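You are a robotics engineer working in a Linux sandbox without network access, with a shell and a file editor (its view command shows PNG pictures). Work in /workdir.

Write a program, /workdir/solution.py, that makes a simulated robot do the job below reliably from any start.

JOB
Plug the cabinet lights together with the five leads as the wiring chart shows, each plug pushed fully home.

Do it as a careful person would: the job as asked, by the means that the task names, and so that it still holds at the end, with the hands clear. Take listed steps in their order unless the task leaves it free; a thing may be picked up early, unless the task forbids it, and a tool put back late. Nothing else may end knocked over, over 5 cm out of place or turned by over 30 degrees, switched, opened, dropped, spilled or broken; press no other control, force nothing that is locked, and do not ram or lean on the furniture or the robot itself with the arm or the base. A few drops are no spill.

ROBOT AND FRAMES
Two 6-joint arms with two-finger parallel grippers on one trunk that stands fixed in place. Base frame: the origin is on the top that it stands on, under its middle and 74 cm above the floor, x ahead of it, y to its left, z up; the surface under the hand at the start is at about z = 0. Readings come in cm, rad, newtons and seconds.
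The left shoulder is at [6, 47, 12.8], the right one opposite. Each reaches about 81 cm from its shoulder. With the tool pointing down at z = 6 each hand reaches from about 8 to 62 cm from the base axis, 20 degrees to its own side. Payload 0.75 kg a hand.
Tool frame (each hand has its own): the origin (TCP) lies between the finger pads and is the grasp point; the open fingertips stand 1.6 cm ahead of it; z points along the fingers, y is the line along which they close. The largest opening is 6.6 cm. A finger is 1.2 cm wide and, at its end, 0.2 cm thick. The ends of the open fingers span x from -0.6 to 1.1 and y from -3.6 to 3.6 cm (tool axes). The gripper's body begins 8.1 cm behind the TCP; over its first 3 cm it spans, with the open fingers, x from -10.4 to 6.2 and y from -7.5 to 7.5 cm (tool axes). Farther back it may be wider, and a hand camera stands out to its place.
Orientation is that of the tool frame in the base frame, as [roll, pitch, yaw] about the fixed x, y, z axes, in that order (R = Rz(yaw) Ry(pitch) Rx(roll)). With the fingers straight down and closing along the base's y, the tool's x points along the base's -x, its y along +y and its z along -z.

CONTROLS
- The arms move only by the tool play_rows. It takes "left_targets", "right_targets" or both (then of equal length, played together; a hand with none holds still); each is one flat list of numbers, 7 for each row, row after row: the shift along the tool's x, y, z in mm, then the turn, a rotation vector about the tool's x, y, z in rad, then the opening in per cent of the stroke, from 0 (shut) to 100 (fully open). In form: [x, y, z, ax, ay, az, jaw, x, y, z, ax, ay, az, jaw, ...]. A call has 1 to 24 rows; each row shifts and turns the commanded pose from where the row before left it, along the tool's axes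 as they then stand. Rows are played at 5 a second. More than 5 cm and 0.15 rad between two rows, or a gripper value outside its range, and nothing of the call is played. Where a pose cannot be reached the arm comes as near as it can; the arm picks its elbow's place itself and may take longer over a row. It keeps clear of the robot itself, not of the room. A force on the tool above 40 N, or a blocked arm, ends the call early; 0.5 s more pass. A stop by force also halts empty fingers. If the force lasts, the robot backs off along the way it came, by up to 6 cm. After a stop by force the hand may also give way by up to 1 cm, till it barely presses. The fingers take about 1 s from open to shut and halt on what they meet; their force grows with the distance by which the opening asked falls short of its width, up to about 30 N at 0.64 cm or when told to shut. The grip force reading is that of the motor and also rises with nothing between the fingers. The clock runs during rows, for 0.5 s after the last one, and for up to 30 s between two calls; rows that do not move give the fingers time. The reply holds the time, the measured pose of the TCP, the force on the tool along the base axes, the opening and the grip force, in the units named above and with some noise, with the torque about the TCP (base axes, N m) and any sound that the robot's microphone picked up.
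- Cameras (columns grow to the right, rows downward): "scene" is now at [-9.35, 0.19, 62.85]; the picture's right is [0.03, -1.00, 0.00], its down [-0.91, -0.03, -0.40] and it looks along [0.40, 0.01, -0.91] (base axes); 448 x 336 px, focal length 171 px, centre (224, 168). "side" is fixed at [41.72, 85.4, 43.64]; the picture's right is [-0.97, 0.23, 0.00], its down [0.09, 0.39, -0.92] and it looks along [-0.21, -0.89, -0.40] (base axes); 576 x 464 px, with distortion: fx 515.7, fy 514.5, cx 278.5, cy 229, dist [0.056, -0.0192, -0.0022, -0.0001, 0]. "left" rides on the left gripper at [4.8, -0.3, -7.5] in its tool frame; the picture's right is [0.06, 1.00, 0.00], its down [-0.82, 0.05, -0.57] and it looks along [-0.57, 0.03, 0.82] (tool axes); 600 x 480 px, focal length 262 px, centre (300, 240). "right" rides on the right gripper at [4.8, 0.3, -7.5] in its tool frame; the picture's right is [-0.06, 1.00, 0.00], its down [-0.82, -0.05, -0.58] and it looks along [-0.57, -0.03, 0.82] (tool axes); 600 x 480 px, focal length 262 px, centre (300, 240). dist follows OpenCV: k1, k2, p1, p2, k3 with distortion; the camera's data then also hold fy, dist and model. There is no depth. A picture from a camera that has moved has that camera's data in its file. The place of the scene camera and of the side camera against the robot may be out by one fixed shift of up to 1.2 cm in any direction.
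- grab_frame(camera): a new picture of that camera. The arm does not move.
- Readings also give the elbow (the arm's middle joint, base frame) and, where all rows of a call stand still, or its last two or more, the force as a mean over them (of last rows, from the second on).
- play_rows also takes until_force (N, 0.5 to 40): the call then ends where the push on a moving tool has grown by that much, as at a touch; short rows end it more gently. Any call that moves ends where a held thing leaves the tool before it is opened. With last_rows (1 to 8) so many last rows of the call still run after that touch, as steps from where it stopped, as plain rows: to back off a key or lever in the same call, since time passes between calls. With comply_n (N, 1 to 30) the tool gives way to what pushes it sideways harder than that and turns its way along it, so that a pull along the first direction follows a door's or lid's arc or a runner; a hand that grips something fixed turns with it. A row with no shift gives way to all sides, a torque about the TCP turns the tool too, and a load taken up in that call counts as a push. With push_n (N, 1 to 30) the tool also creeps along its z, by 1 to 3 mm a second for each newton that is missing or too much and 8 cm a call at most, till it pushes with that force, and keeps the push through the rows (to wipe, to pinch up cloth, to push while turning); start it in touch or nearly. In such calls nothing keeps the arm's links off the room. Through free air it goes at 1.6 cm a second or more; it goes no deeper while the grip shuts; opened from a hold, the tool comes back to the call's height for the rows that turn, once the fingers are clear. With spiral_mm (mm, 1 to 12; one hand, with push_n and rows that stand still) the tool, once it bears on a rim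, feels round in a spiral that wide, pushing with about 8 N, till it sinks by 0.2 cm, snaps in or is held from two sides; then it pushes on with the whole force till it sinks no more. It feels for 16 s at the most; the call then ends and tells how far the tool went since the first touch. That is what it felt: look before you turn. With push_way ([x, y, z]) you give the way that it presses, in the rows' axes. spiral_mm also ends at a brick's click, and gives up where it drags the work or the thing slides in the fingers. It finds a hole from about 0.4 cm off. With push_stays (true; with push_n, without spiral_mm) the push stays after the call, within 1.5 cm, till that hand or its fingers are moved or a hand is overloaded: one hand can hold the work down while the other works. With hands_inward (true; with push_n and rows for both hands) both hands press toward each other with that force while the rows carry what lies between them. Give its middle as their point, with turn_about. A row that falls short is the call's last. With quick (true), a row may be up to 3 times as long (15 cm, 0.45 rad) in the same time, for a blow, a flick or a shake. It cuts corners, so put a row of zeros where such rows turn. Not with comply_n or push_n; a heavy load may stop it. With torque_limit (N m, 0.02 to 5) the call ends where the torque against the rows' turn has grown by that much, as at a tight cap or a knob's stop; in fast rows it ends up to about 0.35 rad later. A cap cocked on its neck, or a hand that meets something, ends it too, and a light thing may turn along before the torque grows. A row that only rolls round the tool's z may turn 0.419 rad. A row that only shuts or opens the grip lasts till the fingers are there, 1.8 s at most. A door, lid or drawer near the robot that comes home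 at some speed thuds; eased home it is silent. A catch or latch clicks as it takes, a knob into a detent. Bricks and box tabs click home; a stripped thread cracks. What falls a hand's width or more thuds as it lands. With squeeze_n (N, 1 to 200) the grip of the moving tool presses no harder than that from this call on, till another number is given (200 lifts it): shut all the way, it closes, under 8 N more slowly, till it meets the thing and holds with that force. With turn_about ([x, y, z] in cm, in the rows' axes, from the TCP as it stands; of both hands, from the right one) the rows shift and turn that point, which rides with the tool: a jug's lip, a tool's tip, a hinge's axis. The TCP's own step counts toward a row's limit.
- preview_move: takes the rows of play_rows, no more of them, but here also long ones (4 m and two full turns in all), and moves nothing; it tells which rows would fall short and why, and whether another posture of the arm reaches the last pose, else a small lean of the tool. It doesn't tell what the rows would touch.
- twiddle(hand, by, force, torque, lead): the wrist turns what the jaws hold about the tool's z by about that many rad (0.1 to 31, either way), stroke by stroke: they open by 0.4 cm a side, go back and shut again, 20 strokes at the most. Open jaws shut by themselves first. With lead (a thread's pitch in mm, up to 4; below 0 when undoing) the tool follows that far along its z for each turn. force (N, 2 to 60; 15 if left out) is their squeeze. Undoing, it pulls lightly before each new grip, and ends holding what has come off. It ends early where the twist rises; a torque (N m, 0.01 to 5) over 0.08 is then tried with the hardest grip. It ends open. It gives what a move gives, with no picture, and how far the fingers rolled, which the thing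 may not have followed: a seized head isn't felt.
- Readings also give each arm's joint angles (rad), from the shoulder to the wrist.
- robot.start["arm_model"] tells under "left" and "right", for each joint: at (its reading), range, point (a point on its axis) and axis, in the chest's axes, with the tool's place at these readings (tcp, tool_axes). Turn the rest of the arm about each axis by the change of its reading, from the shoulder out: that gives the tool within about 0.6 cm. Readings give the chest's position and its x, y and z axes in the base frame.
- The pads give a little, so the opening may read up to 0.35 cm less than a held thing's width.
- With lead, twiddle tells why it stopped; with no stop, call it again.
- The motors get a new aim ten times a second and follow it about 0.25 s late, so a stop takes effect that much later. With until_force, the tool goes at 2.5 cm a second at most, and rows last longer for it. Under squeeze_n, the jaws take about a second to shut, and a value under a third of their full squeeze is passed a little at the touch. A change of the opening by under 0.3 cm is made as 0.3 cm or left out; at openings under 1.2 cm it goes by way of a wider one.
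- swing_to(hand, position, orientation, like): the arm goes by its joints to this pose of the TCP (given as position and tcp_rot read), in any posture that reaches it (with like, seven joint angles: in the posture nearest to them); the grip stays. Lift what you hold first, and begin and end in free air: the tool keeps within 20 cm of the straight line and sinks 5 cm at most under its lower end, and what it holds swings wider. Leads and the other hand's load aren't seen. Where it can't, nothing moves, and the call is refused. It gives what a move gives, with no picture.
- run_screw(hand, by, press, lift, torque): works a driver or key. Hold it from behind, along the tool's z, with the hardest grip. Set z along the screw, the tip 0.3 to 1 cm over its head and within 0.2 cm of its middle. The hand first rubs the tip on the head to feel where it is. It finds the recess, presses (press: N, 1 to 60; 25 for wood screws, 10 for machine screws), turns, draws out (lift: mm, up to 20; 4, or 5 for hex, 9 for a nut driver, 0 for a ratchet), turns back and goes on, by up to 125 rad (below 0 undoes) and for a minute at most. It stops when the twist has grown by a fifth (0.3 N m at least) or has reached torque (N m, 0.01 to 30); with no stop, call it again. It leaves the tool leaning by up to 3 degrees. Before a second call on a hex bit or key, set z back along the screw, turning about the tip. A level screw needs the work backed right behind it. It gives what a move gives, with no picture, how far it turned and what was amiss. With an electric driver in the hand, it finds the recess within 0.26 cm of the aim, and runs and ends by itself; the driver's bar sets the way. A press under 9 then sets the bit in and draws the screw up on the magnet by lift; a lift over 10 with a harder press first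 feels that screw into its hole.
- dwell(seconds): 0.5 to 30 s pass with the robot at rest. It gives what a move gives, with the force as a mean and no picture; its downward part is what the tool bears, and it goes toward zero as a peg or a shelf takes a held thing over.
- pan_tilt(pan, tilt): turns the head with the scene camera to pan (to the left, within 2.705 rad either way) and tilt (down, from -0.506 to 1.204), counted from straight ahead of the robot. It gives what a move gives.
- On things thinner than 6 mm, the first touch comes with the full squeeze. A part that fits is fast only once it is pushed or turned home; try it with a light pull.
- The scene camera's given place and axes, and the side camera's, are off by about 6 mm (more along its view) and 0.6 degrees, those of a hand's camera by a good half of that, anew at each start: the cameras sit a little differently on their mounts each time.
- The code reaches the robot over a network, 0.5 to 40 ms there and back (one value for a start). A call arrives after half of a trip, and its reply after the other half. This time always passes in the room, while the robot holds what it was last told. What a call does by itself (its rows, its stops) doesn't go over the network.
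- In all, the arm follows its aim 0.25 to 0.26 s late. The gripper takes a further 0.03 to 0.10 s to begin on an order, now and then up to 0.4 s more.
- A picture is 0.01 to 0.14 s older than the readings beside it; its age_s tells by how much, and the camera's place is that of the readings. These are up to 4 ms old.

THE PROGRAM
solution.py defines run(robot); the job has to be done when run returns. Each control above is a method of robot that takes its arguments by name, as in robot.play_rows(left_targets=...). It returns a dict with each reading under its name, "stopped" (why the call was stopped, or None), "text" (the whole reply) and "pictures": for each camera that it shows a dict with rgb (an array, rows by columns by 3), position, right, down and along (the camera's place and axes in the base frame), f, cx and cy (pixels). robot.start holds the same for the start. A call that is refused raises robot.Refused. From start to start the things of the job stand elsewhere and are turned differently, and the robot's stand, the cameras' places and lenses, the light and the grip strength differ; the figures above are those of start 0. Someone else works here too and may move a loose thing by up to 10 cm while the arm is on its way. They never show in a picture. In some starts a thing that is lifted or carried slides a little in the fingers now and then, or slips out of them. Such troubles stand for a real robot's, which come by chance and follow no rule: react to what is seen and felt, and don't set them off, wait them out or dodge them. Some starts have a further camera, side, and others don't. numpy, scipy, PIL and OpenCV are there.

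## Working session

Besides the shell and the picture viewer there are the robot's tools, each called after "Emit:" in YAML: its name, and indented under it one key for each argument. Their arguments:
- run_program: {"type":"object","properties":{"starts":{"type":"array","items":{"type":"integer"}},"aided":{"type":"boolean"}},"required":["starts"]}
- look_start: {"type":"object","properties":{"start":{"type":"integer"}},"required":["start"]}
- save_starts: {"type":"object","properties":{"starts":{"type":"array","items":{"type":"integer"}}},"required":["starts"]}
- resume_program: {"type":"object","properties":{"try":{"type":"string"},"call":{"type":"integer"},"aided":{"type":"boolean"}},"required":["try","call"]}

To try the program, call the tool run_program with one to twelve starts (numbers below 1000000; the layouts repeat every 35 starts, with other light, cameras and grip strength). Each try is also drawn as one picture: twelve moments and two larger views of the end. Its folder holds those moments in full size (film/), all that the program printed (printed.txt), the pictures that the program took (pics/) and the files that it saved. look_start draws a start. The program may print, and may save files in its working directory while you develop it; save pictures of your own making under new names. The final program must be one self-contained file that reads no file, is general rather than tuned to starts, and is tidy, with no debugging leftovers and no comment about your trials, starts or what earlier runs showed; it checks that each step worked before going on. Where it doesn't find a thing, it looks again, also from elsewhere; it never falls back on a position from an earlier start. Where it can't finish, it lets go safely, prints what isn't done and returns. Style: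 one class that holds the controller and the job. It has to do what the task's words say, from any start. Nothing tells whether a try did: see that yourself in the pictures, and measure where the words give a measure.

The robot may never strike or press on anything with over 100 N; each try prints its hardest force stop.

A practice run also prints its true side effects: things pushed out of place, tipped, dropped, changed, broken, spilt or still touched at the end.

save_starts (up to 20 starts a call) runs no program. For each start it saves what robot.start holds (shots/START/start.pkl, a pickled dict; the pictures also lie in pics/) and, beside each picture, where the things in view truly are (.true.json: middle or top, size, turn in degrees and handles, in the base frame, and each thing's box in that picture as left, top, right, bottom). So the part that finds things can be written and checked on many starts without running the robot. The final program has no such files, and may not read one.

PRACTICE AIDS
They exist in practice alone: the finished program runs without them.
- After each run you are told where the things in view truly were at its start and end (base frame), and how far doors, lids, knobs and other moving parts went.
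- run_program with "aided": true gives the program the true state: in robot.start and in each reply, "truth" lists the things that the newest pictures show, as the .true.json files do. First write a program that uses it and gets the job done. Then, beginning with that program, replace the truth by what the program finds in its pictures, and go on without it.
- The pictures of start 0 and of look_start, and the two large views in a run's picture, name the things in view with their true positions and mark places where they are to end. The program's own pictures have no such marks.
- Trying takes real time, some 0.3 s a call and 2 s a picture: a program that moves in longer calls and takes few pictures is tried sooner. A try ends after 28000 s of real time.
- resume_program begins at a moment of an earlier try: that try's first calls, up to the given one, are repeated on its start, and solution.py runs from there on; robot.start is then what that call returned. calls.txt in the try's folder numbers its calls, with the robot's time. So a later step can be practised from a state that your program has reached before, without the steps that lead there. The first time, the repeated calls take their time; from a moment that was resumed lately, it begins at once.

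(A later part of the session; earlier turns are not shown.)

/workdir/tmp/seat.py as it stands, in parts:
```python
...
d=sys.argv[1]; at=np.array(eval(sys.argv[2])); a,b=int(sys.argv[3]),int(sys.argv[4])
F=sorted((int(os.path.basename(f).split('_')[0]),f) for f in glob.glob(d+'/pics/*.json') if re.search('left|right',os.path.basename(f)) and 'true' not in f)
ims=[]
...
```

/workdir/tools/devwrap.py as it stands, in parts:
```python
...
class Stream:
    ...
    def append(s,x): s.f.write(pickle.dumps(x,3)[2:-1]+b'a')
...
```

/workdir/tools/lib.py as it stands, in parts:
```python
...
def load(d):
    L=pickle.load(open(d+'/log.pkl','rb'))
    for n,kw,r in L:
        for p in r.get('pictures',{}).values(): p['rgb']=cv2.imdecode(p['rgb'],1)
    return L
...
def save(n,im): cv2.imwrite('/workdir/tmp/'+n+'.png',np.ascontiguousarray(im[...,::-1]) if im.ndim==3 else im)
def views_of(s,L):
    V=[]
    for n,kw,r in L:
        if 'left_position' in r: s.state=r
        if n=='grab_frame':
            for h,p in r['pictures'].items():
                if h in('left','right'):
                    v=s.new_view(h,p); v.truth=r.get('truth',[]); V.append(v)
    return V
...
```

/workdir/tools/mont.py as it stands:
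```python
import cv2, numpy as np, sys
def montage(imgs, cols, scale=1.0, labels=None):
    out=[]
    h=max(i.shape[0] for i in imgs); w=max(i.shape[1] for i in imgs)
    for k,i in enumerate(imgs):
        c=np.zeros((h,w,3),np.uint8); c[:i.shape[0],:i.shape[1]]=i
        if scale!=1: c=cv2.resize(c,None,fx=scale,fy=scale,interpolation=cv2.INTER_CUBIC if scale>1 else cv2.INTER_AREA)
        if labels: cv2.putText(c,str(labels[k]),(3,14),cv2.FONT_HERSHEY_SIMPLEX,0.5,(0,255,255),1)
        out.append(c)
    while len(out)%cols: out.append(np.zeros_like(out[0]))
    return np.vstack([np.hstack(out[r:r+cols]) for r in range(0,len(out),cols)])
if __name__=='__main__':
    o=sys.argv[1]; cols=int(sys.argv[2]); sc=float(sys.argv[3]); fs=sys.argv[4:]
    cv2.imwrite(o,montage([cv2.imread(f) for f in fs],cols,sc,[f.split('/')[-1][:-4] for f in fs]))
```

```bash
cd /workdir && cat > tmp/extra.py <<'E'
from lib import *
import json,os,re
def crop(d,a,b,at,high):
    F=sorted((int(os.path.basename(f).split('_')[0]),f) for f in glob.glob(d+'/pics/*.json') if re.search('left|right',os.path.basename(f)) and 'true' not in f)
    best=None
    for c,f in F:
        if not a<=c<=b: continue
        j=json.load(open(f)); P=np.array(j['position'])
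        if (P[2]>19.5)!=high: continue
        p=np.array(at)-P; z=p@j['along']
        if z<=0: continue
        u,v=j['cx']+j['f']*(p@j['right'])/z,j['cy']+j['f']*(p@j['down'])/z
        cost=np.hypot(u-300,v-170)
        if best is None or cost<best[0]: best=(cost,c,f)
    if best is None: return np.zeros((256,320,3),np.uint8)
    im=cv2.resize(cv2.imread(best[2][:-4]+'png')[::-1,::-1],(320,256),interpolation=cv2.INTER_AREA)
    im=np.uint8(255*(im/255)**.8).copy(); cv2.putText(im,f'{d[-3:]}:{best[1]}',(2,14),0,.5,(0,255,255)); return im[...,::-1]
rows=[]
for s,g,nxt,at in ((130,469,534,[25,-45,.6]),(131,664,728,[31,-2,.6]),(137,852,916,[29,-3,.6]),(136,774,811,[13,-12,.6]),(136,811,848,[13,-12,.6]),(136,848,906,[10,-15,.6])):
    d=f'runs/034_start{s}'
    rows.append(np.hstack([crop(d,g-32,g-1,at,True),crop(d,g,g+8,at,False),crop(d,g+5,nxt-1,at,True),crop(d,nxt,nxt+6,at,False)]))
save('a',np.vstack(rows))
E
./py tmp/extra.py; grep -n "def take_plug" -A32 solution.py | cut -c1-135
```

```text
1047:    def take_plug(self, move):
1048-        """Grips a loose plug, along its slope if the hand can. Gives its pose in the tool's frame, or None."""
1049-        hand, plug, lean = move.hand, move.plug, move.lean
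1050-        views = self.close_views(hand, self.grip_pose([*plug.at, HALF, 0, 0, plug.yaw], lean))
1051-        stance = self.inspect(views, plug, move.lead.colour) if views else None
1052-        if stance is None:
1053-            return None
1054-        grips = [self.grip_pose(stance * [1, 1, 1, 1, share, 1], lean, move.lowest) for share in (1, 0.5, 0)]
1055-        grips = [grip for grip in grips if self.room(grip, OPENING) > 0.05 and self.posture(hand, grip) is not None]
1056-        if not grips or not self.clasp(hand, grips[0], PLUG_WIDTHS):
1057-            return None
1058-        stance[2] += HALF * (np.cos(lean[0]) + abs(np.sin(lean[0])) - 1)
1059-        held = self.stance(DOWN @ np.linalg.inv(self.tool(hand)) @ self.posed(stance))
1060-        return DOWN @ self.posed([held[0], 0, held[2], 0, held[4], np.pi * (np.cos(lean[2]) < 0)])
1061-
1062-    def take(self, move):
1063-        """Takes hold of a lead as planned. Gives a plug's pose in the tool's frame, or None if it has no hold."""
1064-        hand, name, held = move.hand, move.plug.socket, self.usual_hold()
1065-        self.park(self.other(hand))
1066-        if not name and not move.along:
1067-            return self.take_plug(move)
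1068-        if not name:
1069-            return held if self.reach_for(hand, move.grip, CORD_WIDTHS) else None
1070-        roll = self.plugging[hand, name][1]
1071-        if not self.reach_for(hand, self.at_socket(self.socket(name), held, roll, 0.9), PLUG_WIDTHS):
1072-            return None
1073-        if not self.pull_out(hand, name, held, roll):
1074-            self.let_go(hand)
1075-            return None
1076-        return held
1077-
1078-    def within_reach(self, hand, places):
1079-        """The nearest places over which the hand can be held high, clear of the camera's post."""
```

View /workdir/tmp/a.png

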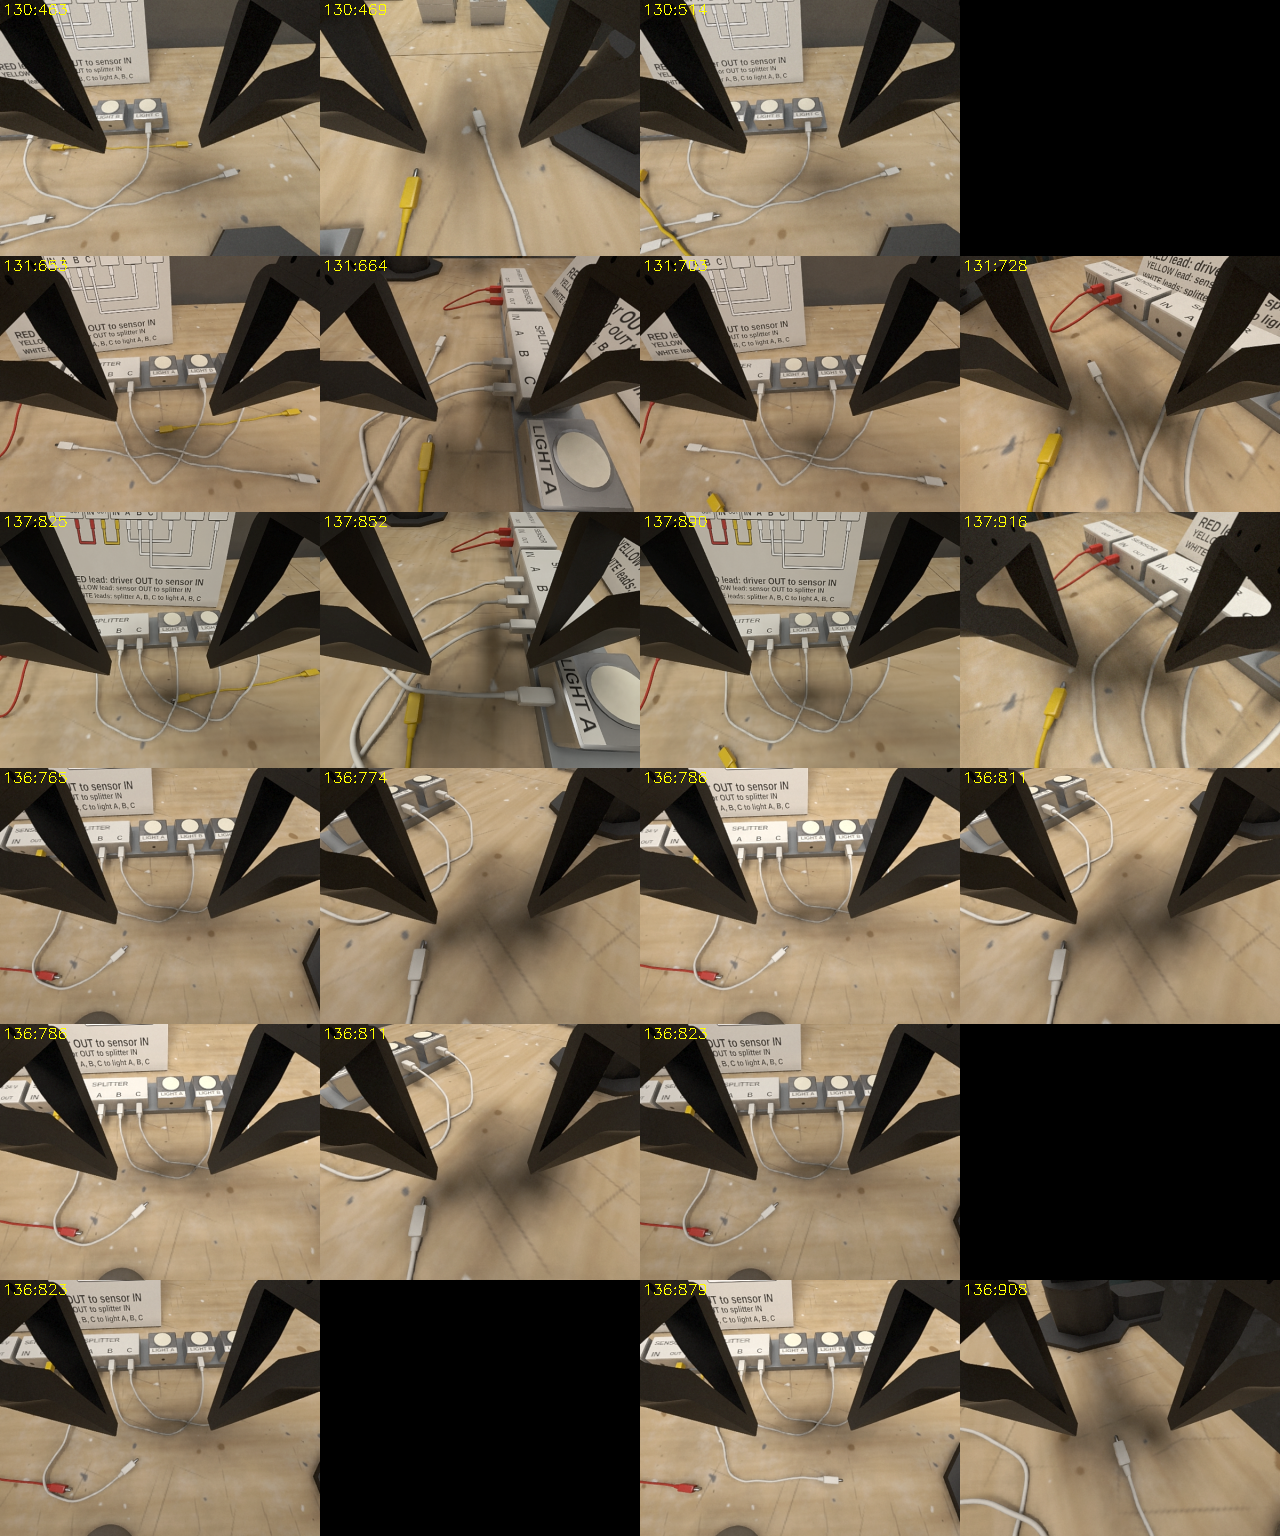

